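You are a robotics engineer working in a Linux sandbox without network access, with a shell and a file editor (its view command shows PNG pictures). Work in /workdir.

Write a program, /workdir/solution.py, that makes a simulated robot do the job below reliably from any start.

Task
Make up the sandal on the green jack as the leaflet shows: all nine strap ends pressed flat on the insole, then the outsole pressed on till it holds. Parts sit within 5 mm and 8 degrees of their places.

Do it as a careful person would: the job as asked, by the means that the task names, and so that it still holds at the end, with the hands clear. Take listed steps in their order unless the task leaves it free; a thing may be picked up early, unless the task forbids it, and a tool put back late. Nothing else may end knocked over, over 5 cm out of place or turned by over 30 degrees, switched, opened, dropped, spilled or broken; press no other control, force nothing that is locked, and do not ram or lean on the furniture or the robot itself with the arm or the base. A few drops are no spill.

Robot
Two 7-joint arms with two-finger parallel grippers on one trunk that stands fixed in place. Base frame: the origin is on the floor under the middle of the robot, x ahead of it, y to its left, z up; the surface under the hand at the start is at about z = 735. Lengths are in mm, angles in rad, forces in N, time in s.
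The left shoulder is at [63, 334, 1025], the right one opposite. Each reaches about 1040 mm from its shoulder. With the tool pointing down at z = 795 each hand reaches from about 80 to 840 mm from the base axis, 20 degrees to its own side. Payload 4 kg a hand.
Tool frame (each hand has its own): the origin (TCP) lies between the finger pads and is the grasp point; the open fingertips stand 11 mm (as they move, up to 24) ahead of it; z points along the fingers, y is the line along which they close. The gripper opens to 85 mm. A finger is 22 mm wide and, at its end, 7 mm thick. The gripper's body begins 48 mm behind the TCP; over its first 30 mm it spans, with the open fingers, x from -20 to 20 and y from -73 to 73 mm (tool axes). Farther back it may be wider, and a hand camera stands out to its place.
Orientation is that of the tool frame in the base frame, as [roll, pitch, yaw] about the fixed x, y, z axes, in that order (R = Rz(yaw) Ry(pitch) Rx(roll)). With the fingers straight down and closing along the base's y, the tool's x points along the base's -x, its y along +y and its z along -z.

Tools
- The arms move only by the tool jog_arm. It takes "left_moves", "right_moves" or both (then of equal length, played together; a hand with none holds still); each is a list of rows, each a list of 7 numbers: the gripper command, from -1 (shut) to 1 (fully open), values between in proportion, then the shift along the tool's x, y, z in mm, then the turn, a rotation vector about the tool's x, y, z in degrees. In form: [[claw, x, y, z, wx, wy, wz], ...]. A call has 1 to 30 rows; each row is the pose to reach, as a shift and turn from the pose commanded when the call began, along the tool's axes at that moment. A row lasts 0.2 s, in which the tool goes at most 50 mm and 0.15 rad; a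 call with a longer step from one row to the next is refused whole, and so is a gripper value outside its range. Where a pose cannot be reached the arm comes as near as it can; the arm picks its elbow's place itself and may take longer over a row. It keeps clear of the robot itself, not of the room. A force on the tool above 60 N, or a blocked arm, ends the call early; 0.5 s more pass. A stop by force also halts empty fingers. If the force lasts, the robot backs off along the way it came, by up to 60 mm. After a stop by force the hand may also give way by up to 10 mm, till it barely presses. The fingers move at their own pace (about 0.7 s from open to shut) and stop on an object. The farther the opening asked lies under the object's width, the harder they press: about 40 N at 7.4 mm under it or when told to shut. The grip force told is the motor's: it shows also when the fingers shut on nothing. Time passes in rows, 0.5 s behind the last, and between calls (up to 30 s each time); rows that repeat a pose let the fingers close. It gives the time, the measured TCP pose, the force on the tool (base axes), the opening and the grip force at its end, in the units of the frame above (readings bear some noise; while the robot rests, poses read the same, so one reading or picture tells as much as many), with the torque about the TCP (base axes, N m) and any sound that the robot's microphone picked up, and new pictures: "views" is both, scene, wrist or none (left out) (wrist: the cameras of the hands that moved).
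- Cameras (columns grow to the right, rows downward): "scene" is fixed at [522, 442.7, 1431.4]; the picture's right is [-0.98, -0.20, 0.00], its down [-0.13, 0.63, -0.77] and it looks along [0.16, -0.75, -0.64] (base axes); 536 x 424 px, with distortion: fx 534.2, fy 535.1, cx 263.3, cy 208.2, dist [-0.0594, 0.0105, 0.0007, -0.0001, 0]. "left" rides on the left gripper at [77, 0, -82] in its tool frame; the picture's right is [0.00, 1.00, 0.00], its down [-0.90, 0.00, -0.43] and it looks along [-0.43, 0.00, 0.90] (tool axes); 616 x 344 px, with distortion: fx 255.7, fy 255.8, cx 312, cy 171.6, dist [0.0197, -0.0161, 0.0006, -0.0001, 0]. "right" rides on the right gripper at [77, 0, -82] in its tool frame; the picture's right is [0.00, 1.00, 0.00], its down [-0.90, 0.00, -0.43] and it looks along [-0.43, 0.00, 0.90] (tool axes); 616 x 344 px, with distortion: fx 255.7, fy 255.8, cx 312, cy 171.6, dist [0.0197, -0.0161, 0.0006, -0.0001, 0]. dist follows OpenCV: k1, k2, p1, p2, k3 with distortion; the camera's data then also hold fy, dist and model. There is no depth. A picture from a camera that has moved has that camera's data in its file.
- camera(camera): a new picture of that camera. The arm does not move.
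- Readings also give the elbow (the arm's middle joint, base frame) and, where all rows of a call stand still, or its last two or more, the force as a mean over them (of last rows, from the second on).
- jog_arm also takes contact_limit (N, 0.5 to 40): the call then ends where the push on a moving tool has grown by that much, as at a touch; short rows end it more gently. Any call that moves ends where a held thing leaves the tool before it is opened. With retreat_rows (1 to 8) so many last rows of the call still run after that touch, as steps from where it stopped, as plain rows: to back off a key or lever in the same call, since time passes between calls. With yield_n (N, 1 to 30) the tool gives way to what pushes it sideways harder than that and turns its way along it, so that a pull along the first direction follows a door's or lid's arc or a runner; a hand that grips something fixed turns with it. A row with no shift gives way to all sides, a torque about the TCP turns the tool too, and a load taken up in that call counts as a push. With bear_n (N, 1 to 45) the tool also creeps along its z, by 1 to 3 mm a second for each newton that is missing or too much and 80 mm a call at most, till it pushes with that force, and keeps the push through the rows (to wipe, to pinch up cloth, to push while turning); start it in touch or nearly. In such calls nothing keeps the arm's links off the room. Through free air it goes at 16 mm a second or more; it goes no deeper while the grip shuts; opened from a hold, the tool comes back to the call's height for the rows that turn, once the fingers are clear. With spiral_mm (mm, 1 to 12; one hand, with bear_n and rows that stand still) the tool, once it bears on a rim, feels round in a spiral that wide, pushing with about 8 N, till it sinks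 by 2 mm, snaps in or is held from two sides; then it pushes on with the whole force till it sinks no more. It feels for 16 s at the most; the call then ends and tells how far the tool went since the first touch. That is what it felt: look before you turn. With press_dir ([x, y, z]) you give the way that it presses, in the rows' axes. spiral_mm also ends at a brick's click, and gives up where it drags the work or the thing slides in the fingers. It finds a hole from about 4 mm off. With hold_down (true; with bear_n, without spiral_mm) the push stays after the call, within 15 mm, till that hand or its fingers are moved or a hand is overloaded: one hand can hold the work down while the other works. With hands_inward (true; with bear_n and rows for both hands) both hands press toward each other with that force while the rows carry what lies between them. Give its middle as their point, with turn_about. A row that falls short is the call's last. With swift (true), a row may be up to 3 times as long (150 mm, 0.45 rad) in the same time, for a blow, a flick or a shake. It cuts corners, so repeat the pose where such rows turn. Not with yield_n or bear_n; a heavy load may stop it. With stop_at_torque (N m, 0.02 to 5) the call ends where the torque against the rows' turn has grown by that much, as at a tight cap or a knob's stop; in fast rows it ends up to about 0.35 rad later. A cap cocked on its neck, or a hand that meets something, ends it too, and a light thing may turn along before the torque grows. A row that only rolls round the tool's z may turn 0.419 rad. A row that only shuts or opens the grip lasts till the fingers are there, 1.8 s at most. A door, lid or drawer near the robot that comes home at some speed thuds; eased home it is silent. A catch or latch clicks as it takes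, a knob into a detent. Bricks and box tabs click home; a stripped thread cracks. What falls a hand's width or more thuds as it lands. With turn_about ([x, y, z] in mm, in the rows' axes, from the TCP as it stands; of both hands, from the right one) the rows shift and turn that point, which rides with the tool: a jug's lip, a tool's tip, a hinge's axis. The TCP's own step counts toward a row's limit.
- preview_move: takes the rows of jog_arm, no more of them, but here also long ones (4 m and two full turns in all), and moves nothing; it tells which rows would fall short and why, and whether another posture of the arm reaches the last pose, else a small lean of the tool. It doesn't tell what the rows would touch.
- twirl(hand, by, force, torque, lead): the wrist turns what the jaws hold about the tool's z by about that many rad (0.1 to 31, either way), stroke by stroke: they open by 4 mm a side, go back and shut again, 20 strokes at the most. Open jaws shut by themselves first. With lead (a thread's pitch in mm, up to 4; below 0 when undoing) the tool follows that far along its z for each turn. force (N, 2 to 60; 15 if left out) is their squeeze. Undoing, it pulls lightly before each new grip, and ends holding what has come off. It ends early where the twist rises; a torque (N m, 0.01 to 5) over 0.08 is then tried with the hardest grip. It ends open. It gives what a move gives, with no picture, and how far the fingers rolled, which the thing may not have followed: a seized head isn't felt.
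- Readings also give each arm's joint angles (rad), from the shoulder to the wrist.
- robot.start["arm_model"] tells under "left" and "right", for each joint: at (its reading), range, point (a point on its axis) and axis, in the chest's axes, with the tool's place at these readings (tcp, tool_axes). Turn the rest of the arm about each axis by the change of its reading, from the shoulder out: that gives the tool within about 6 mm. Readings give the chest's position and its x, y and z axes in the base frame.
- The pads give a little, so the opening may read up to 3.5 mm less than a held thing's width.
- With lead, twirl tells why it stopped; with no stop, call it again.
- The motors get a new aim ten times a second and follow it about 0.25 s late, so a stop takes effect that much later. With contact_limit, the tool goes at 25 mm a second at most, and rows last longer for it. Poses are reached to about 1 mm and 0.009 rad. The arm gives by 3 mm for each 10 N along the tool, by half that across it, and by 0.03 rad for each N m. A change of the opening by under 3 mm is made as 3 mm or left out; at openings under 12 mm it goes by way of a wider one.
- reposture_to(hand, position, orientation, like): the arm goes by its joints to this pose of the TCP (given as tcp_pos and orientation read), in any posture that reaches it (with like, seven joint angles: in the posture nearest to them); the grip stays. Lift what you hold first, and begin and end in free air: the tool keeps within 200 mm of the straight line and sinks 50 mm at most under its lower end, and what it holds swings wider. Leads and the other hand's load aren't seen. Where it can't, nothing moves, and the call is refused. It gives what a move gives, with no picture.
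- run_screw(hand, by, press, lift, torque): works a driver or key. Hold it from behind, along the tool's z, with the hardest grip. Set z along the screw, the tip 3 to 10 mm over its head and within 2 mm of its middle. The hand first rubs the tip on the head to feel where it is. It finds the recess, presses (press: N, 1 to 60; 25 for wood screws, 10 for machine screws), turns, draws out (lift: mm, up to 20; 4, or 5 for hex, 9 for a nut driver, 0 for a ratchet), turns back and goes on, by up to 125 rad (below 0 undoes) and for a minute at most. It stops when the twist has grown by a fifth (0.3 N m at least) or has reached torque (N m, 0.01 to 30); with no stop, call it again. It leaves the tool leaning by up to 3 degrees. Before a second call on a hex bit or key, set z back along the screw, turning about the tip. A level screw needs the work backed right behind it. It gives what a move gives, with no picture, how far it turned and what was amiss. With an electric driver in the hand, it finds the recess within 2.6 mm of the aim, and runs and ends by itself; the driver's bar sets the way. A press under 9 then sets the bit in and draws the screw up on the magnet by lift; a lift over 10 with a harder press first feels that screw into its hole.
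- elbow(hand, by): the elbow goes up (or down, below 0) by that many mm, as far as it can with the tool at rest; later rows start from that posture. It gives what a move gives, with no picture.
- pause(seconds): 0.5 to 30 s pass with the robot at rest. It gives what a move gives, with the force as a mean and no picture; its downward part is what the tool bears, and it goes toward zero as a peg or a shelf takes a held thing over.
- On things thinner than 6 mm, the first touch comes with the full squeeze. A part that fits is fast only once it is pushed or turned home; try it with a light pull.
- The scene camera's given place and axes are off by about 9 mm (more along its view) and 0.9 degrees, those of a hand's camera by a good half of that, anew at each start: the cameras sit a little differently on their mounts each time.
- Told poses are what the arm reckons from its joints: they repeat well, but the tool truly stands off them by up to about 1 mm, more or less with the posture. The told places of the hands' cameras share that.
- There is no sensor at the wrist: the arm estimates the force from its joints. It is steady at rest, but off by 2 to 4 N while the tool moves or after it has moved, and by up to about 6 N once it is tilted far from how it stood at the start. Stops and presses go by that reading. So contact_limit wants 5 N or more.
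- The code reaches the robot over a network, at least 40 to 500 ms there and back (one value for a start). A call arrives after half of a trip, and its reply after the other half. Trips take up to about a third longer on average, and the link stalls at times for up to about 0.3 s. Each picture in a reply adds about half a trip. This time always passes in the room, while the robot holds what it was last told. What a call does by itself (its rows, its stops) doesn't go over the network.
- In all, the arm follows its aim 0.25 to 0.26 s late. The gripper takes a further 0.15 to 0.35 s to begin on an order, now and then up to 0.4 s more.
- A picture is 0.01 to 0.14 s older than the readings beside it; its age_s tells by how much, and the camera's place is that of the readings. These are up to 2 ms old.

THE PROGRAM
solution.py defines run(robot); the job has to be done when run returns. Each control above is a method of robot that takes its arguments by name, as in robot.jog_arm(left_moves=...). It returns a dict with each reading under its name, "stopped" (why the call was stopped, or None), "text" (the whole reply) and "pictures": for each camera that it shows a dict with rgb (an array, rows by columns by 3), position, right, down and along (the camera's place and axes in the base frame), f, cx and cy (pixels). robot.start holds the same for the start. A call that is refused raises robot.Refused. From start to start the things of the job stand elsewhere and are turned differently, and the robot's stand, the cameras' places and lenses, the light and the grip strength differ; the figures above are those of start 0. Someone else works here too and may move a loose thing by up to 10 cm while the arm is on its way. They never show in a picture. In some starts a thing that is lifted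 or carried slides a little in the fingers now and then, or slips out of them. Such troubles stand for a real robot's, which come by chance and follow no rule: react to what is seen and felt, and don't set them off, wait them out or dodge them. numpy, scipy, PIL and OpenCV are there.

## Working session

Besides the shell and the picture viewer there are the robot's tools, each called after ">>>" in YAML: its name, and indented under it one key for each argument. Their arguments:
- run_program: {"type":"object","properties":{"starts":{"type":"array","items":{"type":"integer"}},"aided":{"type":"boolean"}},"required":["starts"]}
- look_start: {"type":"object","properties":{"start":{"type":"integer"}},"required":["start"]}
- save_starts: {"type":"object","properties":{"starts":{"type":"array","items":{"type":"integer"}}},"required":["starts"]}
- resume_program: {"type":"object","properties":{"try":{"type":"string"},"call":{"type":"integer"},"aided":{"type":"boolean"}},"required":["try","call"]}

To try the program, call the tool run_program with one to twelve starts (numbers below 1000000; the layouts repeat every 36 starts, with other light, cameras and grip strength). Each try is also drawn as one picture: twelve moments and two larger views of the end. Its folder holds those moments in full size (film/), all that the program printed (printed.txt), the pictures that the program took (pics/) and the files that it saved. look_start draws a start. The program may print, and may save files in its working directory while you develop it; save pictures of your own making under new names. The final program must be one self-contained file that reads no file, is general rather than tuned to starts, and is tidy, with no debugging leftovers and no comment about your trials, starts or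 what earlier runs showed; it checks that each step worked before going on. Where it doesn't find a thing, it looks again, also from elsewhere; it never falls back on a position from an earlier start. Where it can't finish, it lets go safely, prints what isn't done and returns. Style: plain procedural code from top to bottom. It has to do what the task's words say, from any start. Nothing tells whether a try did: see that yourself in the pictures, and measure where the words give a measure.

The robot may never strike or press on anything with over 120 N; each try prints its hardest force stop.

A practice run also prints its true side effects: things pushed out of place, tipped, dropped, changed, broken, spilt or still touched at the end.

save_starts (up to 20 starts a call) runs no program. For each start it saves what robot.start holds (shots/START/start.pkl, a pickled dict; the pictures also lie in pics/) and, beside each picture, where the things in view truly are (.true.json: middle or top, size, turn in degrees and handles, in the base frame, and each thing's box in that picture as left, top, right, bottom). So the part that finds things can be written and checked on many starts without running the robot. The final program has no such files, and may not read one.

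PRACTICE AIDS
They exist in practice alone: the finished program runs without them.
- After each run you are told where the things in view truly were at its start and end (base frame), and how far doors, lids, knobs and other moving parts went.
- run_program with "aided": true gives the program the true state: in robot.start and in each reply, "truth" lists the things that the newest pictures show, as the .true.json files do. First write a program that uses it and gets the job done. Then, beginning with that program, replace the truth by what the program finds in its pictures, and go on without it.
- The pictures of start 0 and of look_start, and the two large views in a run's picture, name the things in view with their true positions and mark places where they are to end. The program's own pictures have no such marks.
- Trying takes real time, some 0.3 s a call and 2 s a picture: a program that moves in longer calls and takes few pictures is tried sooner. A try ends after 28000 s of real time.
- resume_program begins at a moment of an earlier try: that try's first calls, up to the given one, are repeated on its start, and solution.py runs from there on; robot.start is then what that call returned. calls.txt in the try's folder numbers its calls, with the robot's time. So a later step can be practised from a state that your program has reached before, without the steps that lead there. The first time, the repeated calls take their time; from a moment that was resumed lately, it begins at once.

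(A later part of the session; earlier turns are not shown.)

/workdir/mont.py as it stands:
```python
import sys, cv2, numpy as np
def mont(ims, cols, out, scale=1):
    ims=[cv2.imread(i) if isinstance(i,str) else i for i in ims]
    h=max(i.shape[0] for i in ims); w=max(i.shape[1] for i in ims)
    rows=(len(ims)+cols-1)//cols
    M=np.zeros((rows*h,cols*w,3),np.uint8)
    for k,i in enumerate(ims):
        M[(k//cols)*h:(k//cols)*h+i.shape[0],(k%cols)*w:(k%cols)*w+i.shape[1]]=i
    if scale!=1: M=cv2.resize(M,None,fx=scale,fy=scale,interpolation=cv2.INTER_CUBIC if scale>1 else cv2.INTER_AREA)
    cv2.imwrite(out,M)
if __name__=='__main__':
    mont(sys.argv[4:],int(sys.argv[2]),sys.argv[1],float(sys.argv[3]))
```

View /workdir/v/a.png

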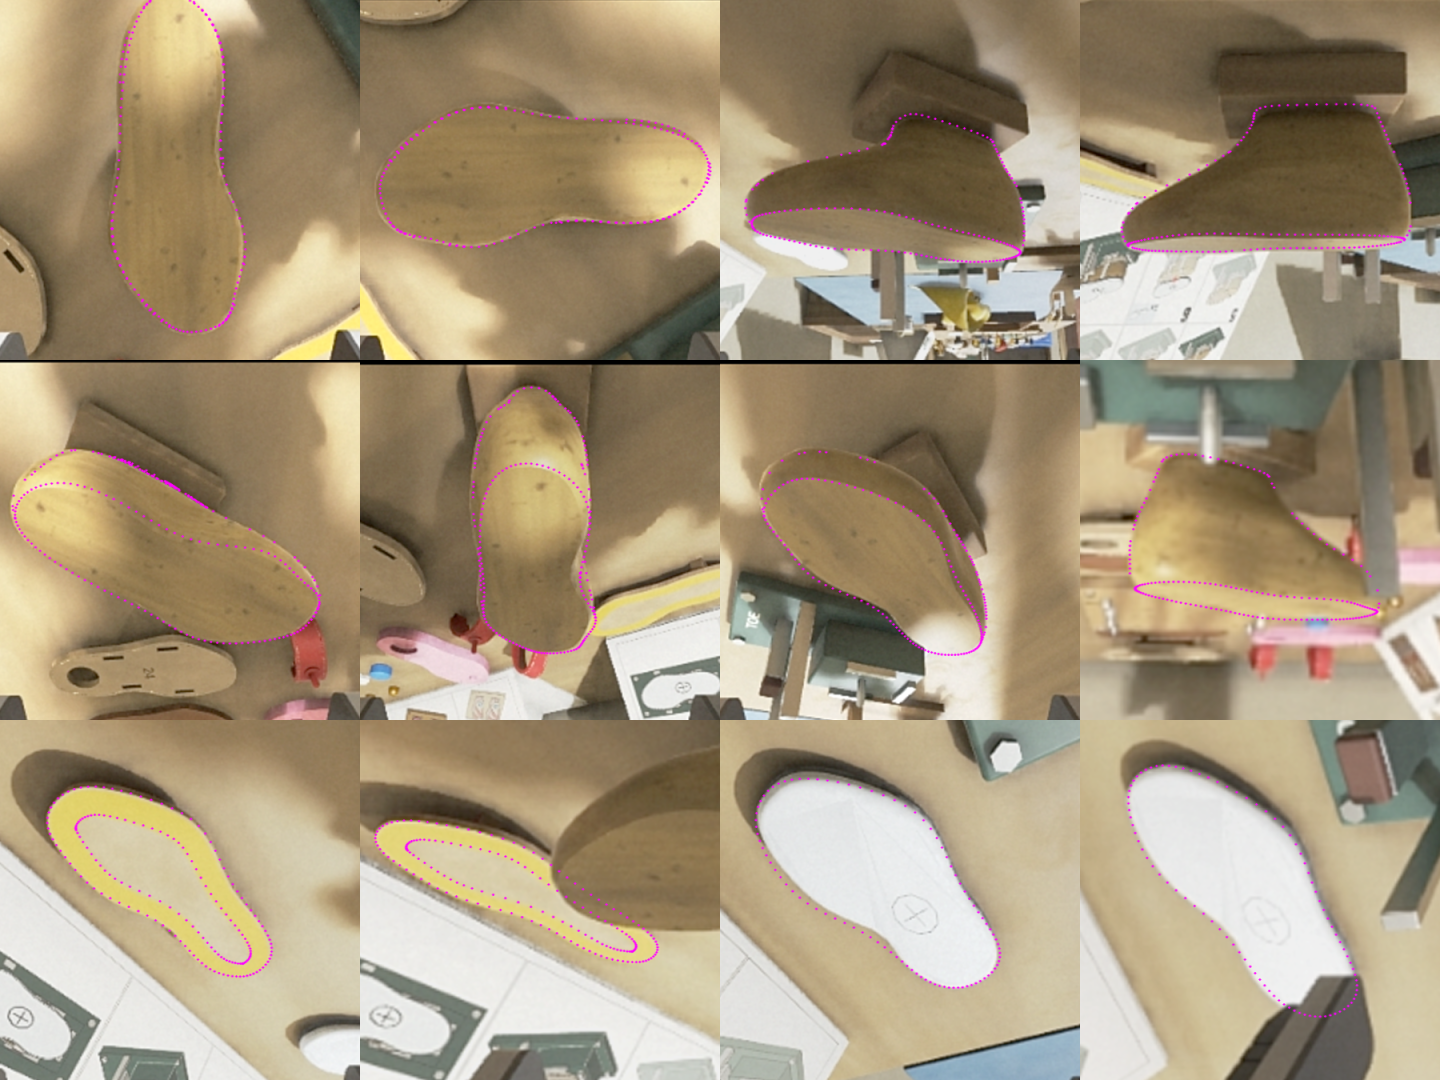

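```bash
cd /workdir; ls; wc -l *.py; cat lib0.py; cat kin.py
```

```text
a.txt
ba.py
cam.py
e1.py
e2.py
e3.py
fit.py
jack.pkl
jack_cam.pkl
jack_tcp.pkl
kin.py
lib0.py
mcal.py
mjack.py
mlast.py
mlast2.py
mont.py
mupper.py
parts.pkl
parts2.pkl
pics
runs
shots
solution.py
start0
straps.pkl
t.py
truth.py
tt.py
upper.pkl
v
   53 ba.py
   20 cam.py
   15 e1.py
   20 e2.py
   20 e3.py
   89 fit.py
   53 kin.py
   54 lib0.py
   24 mcal.py
   28 mjack.py
   62 mlast.py
   58 mlast2.py
   12 mont.py
   74 mupper.py
  127 solution.py
    9 t.py
   31 truth.py
   10 tt.py
  759 total
import numpy as np, pickle, time
from scipy.spatial.transform import Rotation as Rot
S={}
def setup(robot):
    S['robot']=robot; S['last']=robot.start; S['shots']=[]
    for h in ('left','right'):
        S[h]=dict(grip=1.0); sync(h)
def pose(h):
    r=S['last']
    return np.array(r[h+'_tcp_pos'],float), Rot.from_euler('xyz',r[h+'_orientation']).as_matrix()
def sync(h):
    S[h]['p'],S[h]['R']=pose(h)
def rows_to(h,p,R,grip,step=45.,ang=0.14):
    p0,R0=S[h]['p'],S[h]['R']
    d=R0.T@(p-p0); w=Rot.from_matrix(R0.T@R).as_rotvec()
    n=max(1,int(np.ceil(max(np.linalg.norm(d)/step,np.linalg.norm(w)/ang))))
    return d,w,n
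def go(h,p=None,R=None,grip=None,step=45.,ang=0.14,views='none',hold=0,**kw):
    p=S[h]['p'] if p is None else np.array(p,float)
    R=S[h]['R'] if R is None else R
    if grip is not None: S[h]['grip']=grip
    while True:
        d,w,n=rows_to(h,p,R,grip,step,ang)
        m=min(n,30-hold)
        rows=[[S[h]['grip'],*(d*k/n),*np.degrees(w*k/n)] for k in range(1,m+1)]
        if m==n: rows+= [rows[-1]]*hold
        rows=[[float(x) for x in r] for r in rows]
        a={h+'_moves':rows}
        if m==n and views!='none': a['views']=views
        r=S['robot'].jog_arm(**a,**kw); S['last']=r
        S[h]['p']=S[h]['p']+S[h]['R']@(d*m/n); S[h]['R']=S[h]['R']@Rot.from_rotvec(w*m/n).as_matrix()
        pm,Rm=pose(h)
        err=np.linalg.norm(pm-S[h]['p']); ae=np.degrees(Rot.from_matrix(Rm.T@S[h]['R']).magnitude())
        if r['stopped'] or err>4 or ae>2:
            print('STOP',h,r['stopped'],round(err,1),round(ae,1),r['text'][:300].replace('\n',' | ')); sync(h); return r
        if m==n: return r
def down(yaw):
    return Rot.from_euler('z',yaw,degrees=True).as_matrix()@np.diag([-1.,1,-1])
CAMP=np.array([77.,0,-82]); CAMR=np.array([[0,1,0],[-0.902,0,-0.431],[-0.431,0,0.902]]).T
def campose(target,dist,az,tilt,up=0):
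    """camera looks at target; heading az, tilt from straight down; target appears up degrees above the centre"""
    a,t=np.radians(az),np.radians(tilt)
    hd=np.array([np.cos(a),np.sin(a),0]); z=np.array([0,0,1.])
    los=hd*np.sin(t)-z*np.cos(t)
    t2=t+np.radians(up)
    along=hd*np.sin(t2)-z*np.cos(t2); right=np.array([-np.sin(a),np.cos(a),0]); dn=np.cross(along,right)
    Rc=np.c_[right,dn,along]; R=Rc@np.linalg.inv(CAMR); R=Rot.from_matrix(R).as_matrix()
    return np.array(target)-los*dist-R@CAMP,R
def snap(h,tag=''):
    r=S['robot'].camera(camera=h)
    p=dict(r['pictures'][h]); p['tag']=tag; p['truth']=r.get('truth'); p['hand']=h
    if h!='scene': p['tcp']=pose(h)
    S['shots'].append(p); return p
def dump(): pickle.dump(S['shots'],open('shots.pkl','wb'))
def chain(h,q):
    m=S['arm'][h]; q=np.atleast_2d(q); n=len(q)
    R=np.tile(np.eye(3),(n,1,1)); t=np.zeros((n,3)); P=[];A=[]
    for j in range(7):
        a=np.array(m['axis'][j]); a=a/np.linalg.norm(a); c=np.array(m['point'][j])
        P.append(R@c+t); A.append(R@a)
        Q=Rot.from_rotvec(np.outer(q[:,j]-m['at'][j],a)).as_matrix()
        R=R@Q; t=P[-1]-R@c
    c0=S['chest']
    return R@np.array(m['tcp'])+t+c0, R@Rot.from_matrix(np.array(m['tool_axes']).T).as_matrix(), np.stack(P,1)+c0, np.stack(A,1)
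def ik(h,p,R,q=None):
    p=np.atleast_2d(p); R=np.reshape(R,(-1,3,3)); n=len(p); m=S['arm'][h]
    lo,hi=np.array(m['range']).T
    if q is None:
        w=p-309*R[:,:,2]-np.array(m['point'][1])-S['chest']
        q=np.tile([0,.6,0,1.4,0,1.0,0],(n,1)); q[:,0]=np.arctan2(w[:,1],w[:,0])*m['axis'][0][2]
    q=np.array(q,float).reshape(n,7).copy()
    for it in range(50):
        x,Rx,P,A=chain(h,q)
        e=np.c_[p-x,300*Rot.from_matrix(R@Rx.transpose(0,2,1)).as_rotvec()]
        if it==0:
            tw=Rot.from_matrix(Rx.transpose(0,2,1)@R).as_quat(); 
            q[:,6]+=2*np.arctan2(tw[:,2],tw[:,3])*np.sign((A[:,6]*Rx[:,:,2]).sum(1)); continue
        J=np.concatenate([np.cross(A,x[:,None]-P),300*A],2).transpose(0,2,1)
        G=J.transpose(0,2,1)@np.linalg.inv(J@J.transpose(0,2,1)+(400 if it<35 else 25)*np.eye(6))
        pull=-0.15*q*[0,0,1,0,.3,0,0]*(it<35)
        dq=(G@e[:,:,None])[:,:,0]+pull-(G@J@pull[:,:,None])[:,:,0]
        q+=dq*np.minimum(1,0.3/(abs(dq).max(1,keepdims=True)+1e-9))
        q[:,:6]=np.clip(q[:,:6],lo[:6]+[.1,.1,.1,.2,.1,.1],hi[:6]-.1)
    q[:,6]=(q[:,6]+np.pi)%(2*np.pi)-np.pi
    return q,np.linalg.norm(e,axis=1)
def travel(h,p,R,q=None):
    if q is None:
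        q,e=ik(h,p,R); q=q[0]
        if e[0]>1 or abs(q[6])>3.02: return None
    t=S['last']['time']
    try: r=S['robot'].reposture_to(hand=h,position=[float(x) for x in p],orientation=[float(x) for x in Rot.from_matrix(R).as_euler('xyz')],like=[float(x) for x in q])
    except S['robot'].Refused as ex:
        print('refused',ex); return None
    S['last']=r; pm,Rm=pose(h)
    print('travel %.1fs'%(r['time']-t),r['stopped'],(pm-p).round(1),np.degrees(Rot.from_matrix(Rm.T@R).magnitude()).round(2),(np.array(r[h+'_joint angles'])-q).round(2))
    S[h]['p'],S[h]['R']=np.array(p,float),R
    return r
def setup2(robot):
    setup(robot); S['arm']=robot.start['arm_model']; S['chest']=np.array(robot.start['chest position'])
def orbit(h,T,views,tag,zmin=850):
    for az,t,d,up in views:
        p,R=campose(T,d,az,t,up=up)
        if p[2]<zmin: print('low',p); continue
        if travel(h,p,R) is None: print('skip',az,t); continue
        snap(h,tag)
def tru(n,r=None):
    return [t for t in (r or S['robot'].start)['truth'] if t['name']==n][0]
```

```bash
cd /workdir; cat fit.py; cat cam.py; cat mjack.py; cat mupper.py
```

```text
from ba import *
from scipy.ndimage import map_coordinates
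from mont import mont
def seg(a,b,n):
    a,b=np.array(a,float),np.array(b,float); t=(np.arange(n)+.5)/n
    return np.c_[a+np.outer(t,b-a),np.tile((b-a)/np.linalg.norm(b-a),(n,1))]
def curve(P,closed=False):
    P=np.array(P,float); T=(np.roll(P,-1,0)-np.roll(P,1,0)) if closed else np.gradient(P,axis=0)
    return np.c_[P,T/np.linalg.norm(T,axis=1)[:,None]]
def boxe(x0,x1,y0,y1,z0,z1,n=(8,8,8),bottom=True):
    E=[]
    for z in ((z0,z1) if bottom else (z1,)):
        for y in (y0,y1): E.append(seg((x0,y,z),(x1,y,z),n[0]))
        for x in (x0,x1): E.append(seg((x,y0,z),(x,y1,z),n[1]))
    for x in (x0,x1):
        for y in (y0,y1): E.append(seg((x,y,z0),(x,y,z1),n[2]))
    return np.vstack(E)
def boxs(x0,x1,y0,y1,z0,z1):
    return np.stack(np.meshgrid(*[np.arange(a+.7,b-.5,.9) for a,b in ((x0,x1),(y0,y1),(z0,z1))]),-1).reshape(-1,3)
def grid(P):
    lo=P.min(0)-2; I=np.round(P-lo).astype(int); G=np.zeros(I.max(0)+3,bool); G[tuple(I.T)]=True; return G,lo
def visible(G,P,c,start=2.5):
    G,lo=G; d=c-P; d/=np.linalg.norm(d,axis=1)[:,None]
    I=np.round(P[:,None]+d[:,None]*np.arange(start,150,.9)[:,None]-lo).astype(int)
    I=np.clip(I,0,np.array(G.shape)-1)
    return ~G[I[...,0],I[...,1],I[...,2]].any(1)
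def prep(p):
    if 'im' not in p: p['im']=cv2.GaussianBlur(np.sqrt(p['rgb'].astype(np.float32)+4)*12,(0,0),.6)
    return p['im']
def search(p,uv,n,r,minc=1.5):
    im=prep(p); s=np.arange(-r-1,r+1.01,.5); t=n[:,::-1]*[1,-1]
    prof=0
    for k in (-1.2,0,1.2):
        Q=(uv[:,None]+n[:,None]*s[:,None]+k*t[:,None]).astype(np.float32)
        prof=prof+cv2.remap(im,Q[...,0],Q[...,1],cv2.INTER_CUBIC,borderMode=cv2.BORDER_REPLICATE)/3
    g=np.linalg.norm(prof[:,2:]-prof[:,:-2],axis=2); s=s[1:-1]
    a,b,c=g[:,:-2],g[:,1:-1],g[:,2:]; s=s[1:-1]
    sc=np.where((b>=a)&(b>c),np.minimum(b,25)*np.exp(-.5*(s/(.7*r))**2),0); k=sc.argmax(1); i=np.arange(len(k))
    off=s[k]+.25*(a[i,k]-c[i,k])/np.minimum(a[i,k]-2*b[i,k]+c[i,k],-1e-6)
    w=np.where(sc[i,k]>0,np.clip((b[i,k]-minc)/8,0,1),0)
    return np.where(w>0,off,0),w
def place(E,R,t): return np.c_[E[:,:3]@R.T+t,E[:,3:6]@R.T]
def pose6(x): return Rot.from_euler('xyz',x[3:6],degrees=True).as_matrix(),np.array(x[:3])
def fingermask(uv): return (uv[:,1]>205)&(abs(uv[:,0]-312)>75)|(uv[:,1]>335)|(uv[:,1]<3)|(abs(uv[:,0]-308)>304)
def match(p,W,vis,r,mask=True):
    uv=proj(p,W[:,:3]); t=proj(p,W[:,:3]+W[:,3:6])-uv; L=np.linalg.norm(t,axis=1); n=t[:,::-1]*[1,-1]/L[:,None]
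    dep=(W[:,:3]-p['position'])@p['along']
    ok=vis&(dep>20)&(L*dep/p['f']>.25)
    ok&=~fingermask(uv) if mask else (abs(uv[:,0]-308)<304)&(abs(uv[:,1]-172)<168)
    I=np.nonzero(ok)[0]
    if not len(I): return I,uv[I],n[I],np.zeros(0)
    off,w=search(p,uv[I],n[I],r)
    return I,uv[I]+off[:,None]*n[I],n[I],w
def overlay(p,W,vis,C,half,out=600,gam=.7,lab=''):
    im,M=crop(p,C,half,out); im=(255*(im/255.)**gam).astype(np.uint8)
    for u in proj(p,W[vis,:3])*M[0,0]+M[:,2]:
        if np.all(abs(u)<5000): cv2.circle(im,(int(u[0]*16),int(u[1]*16)),14,(255,0,255),-1,cv2.LINE_AA,4)
    cv2.putText(im,str(lab),(5,25),0,.8,(0,0,255),2)
    return im
class Par:
    def __init__(s,**k): s.d={a:np.array(b,float) for a,b in k.items()}
    def vec(s,keys): return np.concatenate([s.d[k].ravel() for k in keys])
    def put(s,keys,x):
        d=dict(s.d); i=0
        for k in keys: n=d[k].size; d[k]=x[i:i+n].reshape(d[k].shape); i+=n
        return d
def solve(par,keys,scene,radii,prior=None,w0=0.05):
    """scene(d,vis) -> list of (view, W, vis or None, mask)"""
    x0=par.vec(keys)
    for r in radii:
        Ms=[match(p,W,v,r,m) for p,W,v,m in scene(par.d,True)]
        def res(x):
            d=par.put(keys,x)
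            R=[np.sqrt(w)*((proj(p,W[I,:3])-q)*n).sum(1) for (p,W,_,_),(I,q,n,w) in zip(scene(d,False),Ms) if len(I)]
            e=np.concatenate(R); c=max(.5,r/4); e=np.sign(e)*c*np.sqrt(np.log1p((e/c)**2))
            return np.r_[e,w0*(x-x0),prior(d) if prior else []]
        o=least_squares(res,par.vec(keys),max_nfev=4,diff_step=None,x_scale=1.); par.d=par.put(keys,o.x)
        print('r',r,'n',len(o.fun),'rms',o.fun.std().round(3),flush=True)
    return o
from scipy.interpolate import CubicSpline
def spl(P,n,closed=False):
    P=np.array(P,float)
    if closed: return CubicSpline(np.arange(len(P)+1),np.concatenate([P,P[:1]]),bc_type='periodic')(np.arange(n)*len(P)/n)
    return CubicSpline(np.arange(len(P)),P)(np.linspace(0,len(P)-1,n))
def unit(v): return v/(np.linalg.norm(v,axis=-1,keepdims=True)+1e-9)
def surf(G):
    N=unit(np.cross(np.gradient(G,axis=0),np.gradient(G,axis=1))); return np.concatenate([G,N],-1).reshape(-1,6)
def withcontour(E,Sf,c,tol=.05):
    v=unit(c-Sf[:,:3]); return np.vstack([E,np.c_[Sf[:,:3],unit(np.cross(Sf[:,3:],v))]]), np.r_[np.ones(len(E),bool),abs((Sf[:,3:]*v).sum(1))<tol]
import numpy as np, cv2, pickle
def K_(p): return np.array([[p['f'],0,p['cx']],[0,p['fy'],p['cy']],[0,0,1.]])
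def proj(p,X):
    X=np.asarray(X,float).reshape(-1,3)
    R=np.c_[p['right'],p['down'],p['along']]
    c=(X-p['position'])@R
    x,y=c[:,0]/c[:,2],c[:,1]/c[:,2]; k1,k2,p1,p2,k3=p['dist']; r2=x*x+y*y; g=1+r2*(k1+r2*(k2+r2*k3))
    return np.c_[p['cx']+p['f']*(x*g+2*p1*x*y+p2*(r2+2*x*x)),p['cy']+p['fy']*(y*g+p1*(r2+2*y*y)+2*p2*x*y)]
def ray(p,uv):
    n=cv2.undistortPoints(np.asarray(uv,float).reshape(-1,1,2),K_(p),np.array(p['dist'])).reshape(-1,2)
    d=np.c_[n,np.ones(len(n))]@np.c_[p['right'],p['down'],p['along']].T
    return d/np.linalg.norm(d,axis=1)[:,None]
def crop(p,X,half,out=420,gain=True):
    u,v=proj(p,X)[0]; r=half*p['f']/((np.array(X)-p['position'])@p['along']); s=out/(2*r)
    M=np.array([[s,0,out/2-s*u],[0,s,out/2-s*v]])
    im=cv2.warpAffine(p['rgb'][:,:,::-1].copy(),M,(out,out),flags=cv2.INTER_CUBIC)
    if gain:
        g=235/np.percentile(im,99); im=np.clip(im*min(g,2.5),0,255).astype(np.uint8)
    return im,M
def load(r): return pickle.load(open(f'runs/{r}/shots.pkl','rb'))
from fit import *
S=load('006_start29')
V=[S[i] for i in list(range(17,28))+[33,34,36,40,41,0,9,10]]
def boxes(d):
    a=d['plate']; b=d['block']; f=d['fence']; h=d['heel']; p=d['post']; t=d['toe']
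    return [(-a[0],a[0],-a[1],a[1],0,a[2]),(b[0],b[1],-b[2],b[2],a[2],b[3]),(f[0],f[1],f[2],f[3],b[3],f[6]),(f[0],f[1],f[4],f[5],b[3],f[6]),
      (h[0],h[1],h[2],h[3],b[3],f[6]),(p[0],p[1],p[2],p[3],a[2],p[6]),(p[0],p[1],p[4],p[5],a[2],p[6]),(t[0],t[1],t[2],t[3],a[2],t[4])]
NN=[(30,16,2),(16,10,5),(8,1,1),(8,1,1),(1,7,1),(2,1,16),(2,1,16),(3,5,10)]
def edges(d):
    E=[boxe(*b,n=n) for b,n in zip(boxes(d),NN)]
    a=np.arange(12)*np.pi/6; b=d['bolt']
    for sx in (-1,1):
        for sy in (-1,1): E.append(curve(np.c_[sx*b[0]+b[3]*np.cos(a),sy*b[1]+b[3]*np.sin(a),b[2]+0*a],True))
    return np.vstack(E)
par=Par(pose=[611.5,-92.9,5],z=[735],left=[0.9,-0.4,-7.3,-.565,-.156,.26],right=[2.6,1,7.4,-.245,-.417,.654],plate=[89,44,14],block=[-73,16.5,30,49],fence=[-44,-4,-29,-23,24.5,30.5,56],heel=[-68,-62,-15,15],post=[31,42,-42,-36,37,43,105],toe=[42,56,-12,13,71],bolt=[81,36,17,5.5])
def scene(d,vis):
    R,t=pose6([*d['pose'][:2],d['z'][0],0,0,d['pose'][2]]); E=edges(d); W=place(E,R,t); out=[]
    if vis: G=grid(np.vstack([boxs(*b) for b in boxes(d)]))
    for p in V:
        p=fixed(p,d[p['hand']]); out.append((p,W,visible(G,E[:,:3],R.T@(p['position']-t)) if vis else None,True))
    return out
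if __name__=='__main__':
    for p in V: prep(p)
    solve(par,[k for k in par.d if k!='z'],scene,[4,3,2.5,2,2,1.5])
    for k,v in par.d.items(): print(k,v.round(2))
    pickle.dump(par.d,open('jack.pkl','wb'))
    sc=scene(par.d,True)
    mont([overlay(*sc[i][:3],[610,-90,780],105,520) for i in (0,4,3,9,6,2)],3,'v/a.png')
from fit import *
S=load('006_start29'); J=pickle.load(open('jack.pkl','rb')); ST=pickle.load(open('straps.pkl','rb'))
V=S[:17]
a=np.arange(12)*np.pi/6
def sup(cx,cy,rx,ry,e=2.6): return np.c_[cx+rx*np.sign(np.cos(a))*abs(np.cos(a))**(2/e),cy+ry*np.sign(np.sin(a))*abs(np.sin(a))**(2/e)]
PIV=np.array([v[:2] for v in ST.values()]); AX=np.array([np.degrees(np.arctan2(v[6],-v[7]))+180 for v in ST.values()])
# heading = outward direction
HD=np.array([np.degrees(np.arctan2(-v[6],v[7])) for v in ST.values()])
par=Par(pose=[405,97,769.5,0,0,-65],left=J['left'],top=sup(-27,1.5,44.5,26.5),bot=sup(-27,1.5,33.5,16.5),mid=sup(-27,1.5,39.5,22.5),cz=[-34.5,-11,2.2],
 rim=[(-1.5,-26.3),(17,-29.5),(39,-26.5),(56,-17),(68,-4),(73.5,9),(67.6,24),(50,33),(30,35),(13,32),(-2.5,25.5)],rz=[16.3,2.],
 rear=[(3,-25,4),(12,-19,-4),(21,-9,-7),(23,2,-7.5),(21,13,-7),(12,22,-4),(3,25,4)],
 keel=[(45,5,0),(62,7,6)],tee=[-6,10],
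 piv=PIV,hd=HD,low=[14,14,14,14,14,14,14,-13,-13],w=[11,14],L=[14.5,18.5],taper=[.75,1.6,0.],glue=[.15,.85,.62,.55],zp=[34.8],foot=np.zeros(9))
def shape(d,dense=False):
    E=[];SF=[];OC=[]
    n=72; z0,z1,th=d['cz']
    def ring(P,z,n=n): return np.c_[spl(P,n,True),np.full(n,z)]
    def inset(C,t,closed=True):
        e=curve(C,closed); return C+t*np.c_[-e[:,4],e[:,3],0*e[:,0]]
    T,B=ring(d['top'],z1),ring(d['bot'],z0)
    E+=[curve(T,True),curve(inset(T,th),True),curve(B,True)[::2],curve(inset(B,th),True)[::2]]
    def col(n,m): return spl([ring(d['bot'],z0,n),ring(d['mid'],(z0+z1)/2,n),ring(d['top'],z1,n)],m)
    SF.append(surf(col(120,8)))
    rim=np.c_[d['rim'],np.full(len(d['rim']),d['rz'][0])]; Rm=spl(rim,60)
    rear=np.vstack([rim[0],d['rear'],rim[-1]]); Re=spl(rear,30)
    E+=[curve(Rm),curve(inset(Rm,d['rz'][1],False)),curve(Re)]
    def vamp(n,m):
        r=spl(rim,2*n-1); A,Bv=r[:n],r[::-1][:n]; keel=spl([rear[4],*d['keel'],rim[5]],n)
        u=np.linspace(0,np.pi,m)[:,None]; s=np.linspace(0,1,n)[:,None,None]
        mid=(A+Bv)[:,None]/2; G=mid+(A-Bv)[:,None]/2*np.cos(u)+(keel[:,None]-mid)*np.sin(u)**.8
        return G+(spl(rear,m)-G[0])*(1-s)**3
    SF.append(surf(vamp(16,40)[:-1]))
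    for y in d['tee']: E.append(seg((18,y,-9),(26,y,-3.5),4))
    for k in range(9):
        h=np.radians(d['hd'][k]); o=np.array([np.cos(h),np.sin(h),0]); s=np.array([-o[1],o[0],0]); z=np.array([0,0,1.])
        p=np.r_[d['piv'][k],d['zp']]; w=d['w'][k//7]/2; L=d['L'][k//7]; tp,t,_=d['taper']; f=o*np.sin(np.radians(35))+z*np.cos(np.radians(35)); nn=np.cross(s,f)
        nn=nn*np.sign(nn@o); lo=p+z*(d['low'][k]-p[2])+o*d['foot'][k]; m=6 if k<7 else 14
        for sg in (-1,1):
            E+=[seg(lo+sg*w*s,p+sg*w*s,m),seg(p+sg*w*s,p+f*L+sg*w*tp*s,6)]
        g=d['glue']; q=p-nn*t/2
        E+=[seg(p+f*L-w*tp*s,p+f*L+w*tp*s,3),seg(lo-w*s,lo+w*s,3),seg(p-w*s,p+w*s,3)]
        for sg in (-1,1): E.append(seg(q+f*L*g[0]+sg*w*g[2]*s,q+f*L*g[1]+sg*w*g[3]*s,4))
        for j in (0,1): E.append(seg(q+f*L*g[j]-w*g[2+j]*s,q+f*L*g[j]+w*g[2+j]*s,2))
        if dense:
            u,v=[x.reshape(-1,1) for x in np.meshgrid(np.linspace(0,1,70),np.linspace(-.9,.9,22))]
            for e in (-.4,.4): OC+=[lo+(p-lo)*u+v*w*s+o*e,p+f*L*u+v*w*s*(1-u*(1-tp))+nn*e]
    if dense:
        for G,sg in ((col(400,50),1),(vamp(130,200)[:-1],1)):
            s_=surf(G); sg=np.sign(((s_[:,:3]-s_[:,:3].mean(0)-[0,0,5])*s_[:,3:]).sum(1).mean())
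            OC+=[s_[:,:3]-sg*e*s_[:,3:] for e in (.7,1.4)]
        return np.vstack(OC)
    return np.vstack(E),np.vstack(SF)
def scene(d,vis):
    R,t=pose6(d['pose']); E,Sf=shape(d); E,Sf=place(E,R,t),place(Sf,R,t); out=[]
    if vis: G=grid(shape(d,True))
    for p in V:
        p=fixed(p,d[p['hand']]); W,v=withcontour(E,Sf,p['position'],.03)
        if vis:
            I=np.nonzero(v)[0]; v[I]=visible(G,(W[I,:3]-t)@R,R.T@(p['position']-t),2.5 )
        out.append((p,W,v,True))
    return out
def prior(d):
    r=[(d["pose"][2:5]-[769.4,0,0])*30,(d["taper"][1:2]-1.8)*30,(d["piv"]-PIV).ravel()*3,(d['hd']-HD)*1]
    for k in ('top','bot','mid'): P=d[k]; r.append(.2*(np.roll(P,1,0)-2*P+np.roll(P,-1,0)).ravel())
    return np.concatenate(r)
if __name__=='__main__':
    import sys,os
    for p in V: prep(p)
    if len(sys.argv)>1: par.d.update(pickle.load(open('upper.pkl','rb')))
    solve(par,[k for k in par.d if k not in ('left',)],scene,[4,3,2.5,2] if len(sys.argv)==1 else eval(sys.argv[1]),prior,w0=.3)
    for k,v in par.d.items(): print(k,v.round(1).tolist())
    pickle.dump(par.d,open('upper.pkl','wb'))
    sc=scene(par.d,True)
    mont([overlay(*sc[i][:3],[405,97,780],88,600,lab=i) for i in (14,1,9,7,3,10)],3,'v/a.png')
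```

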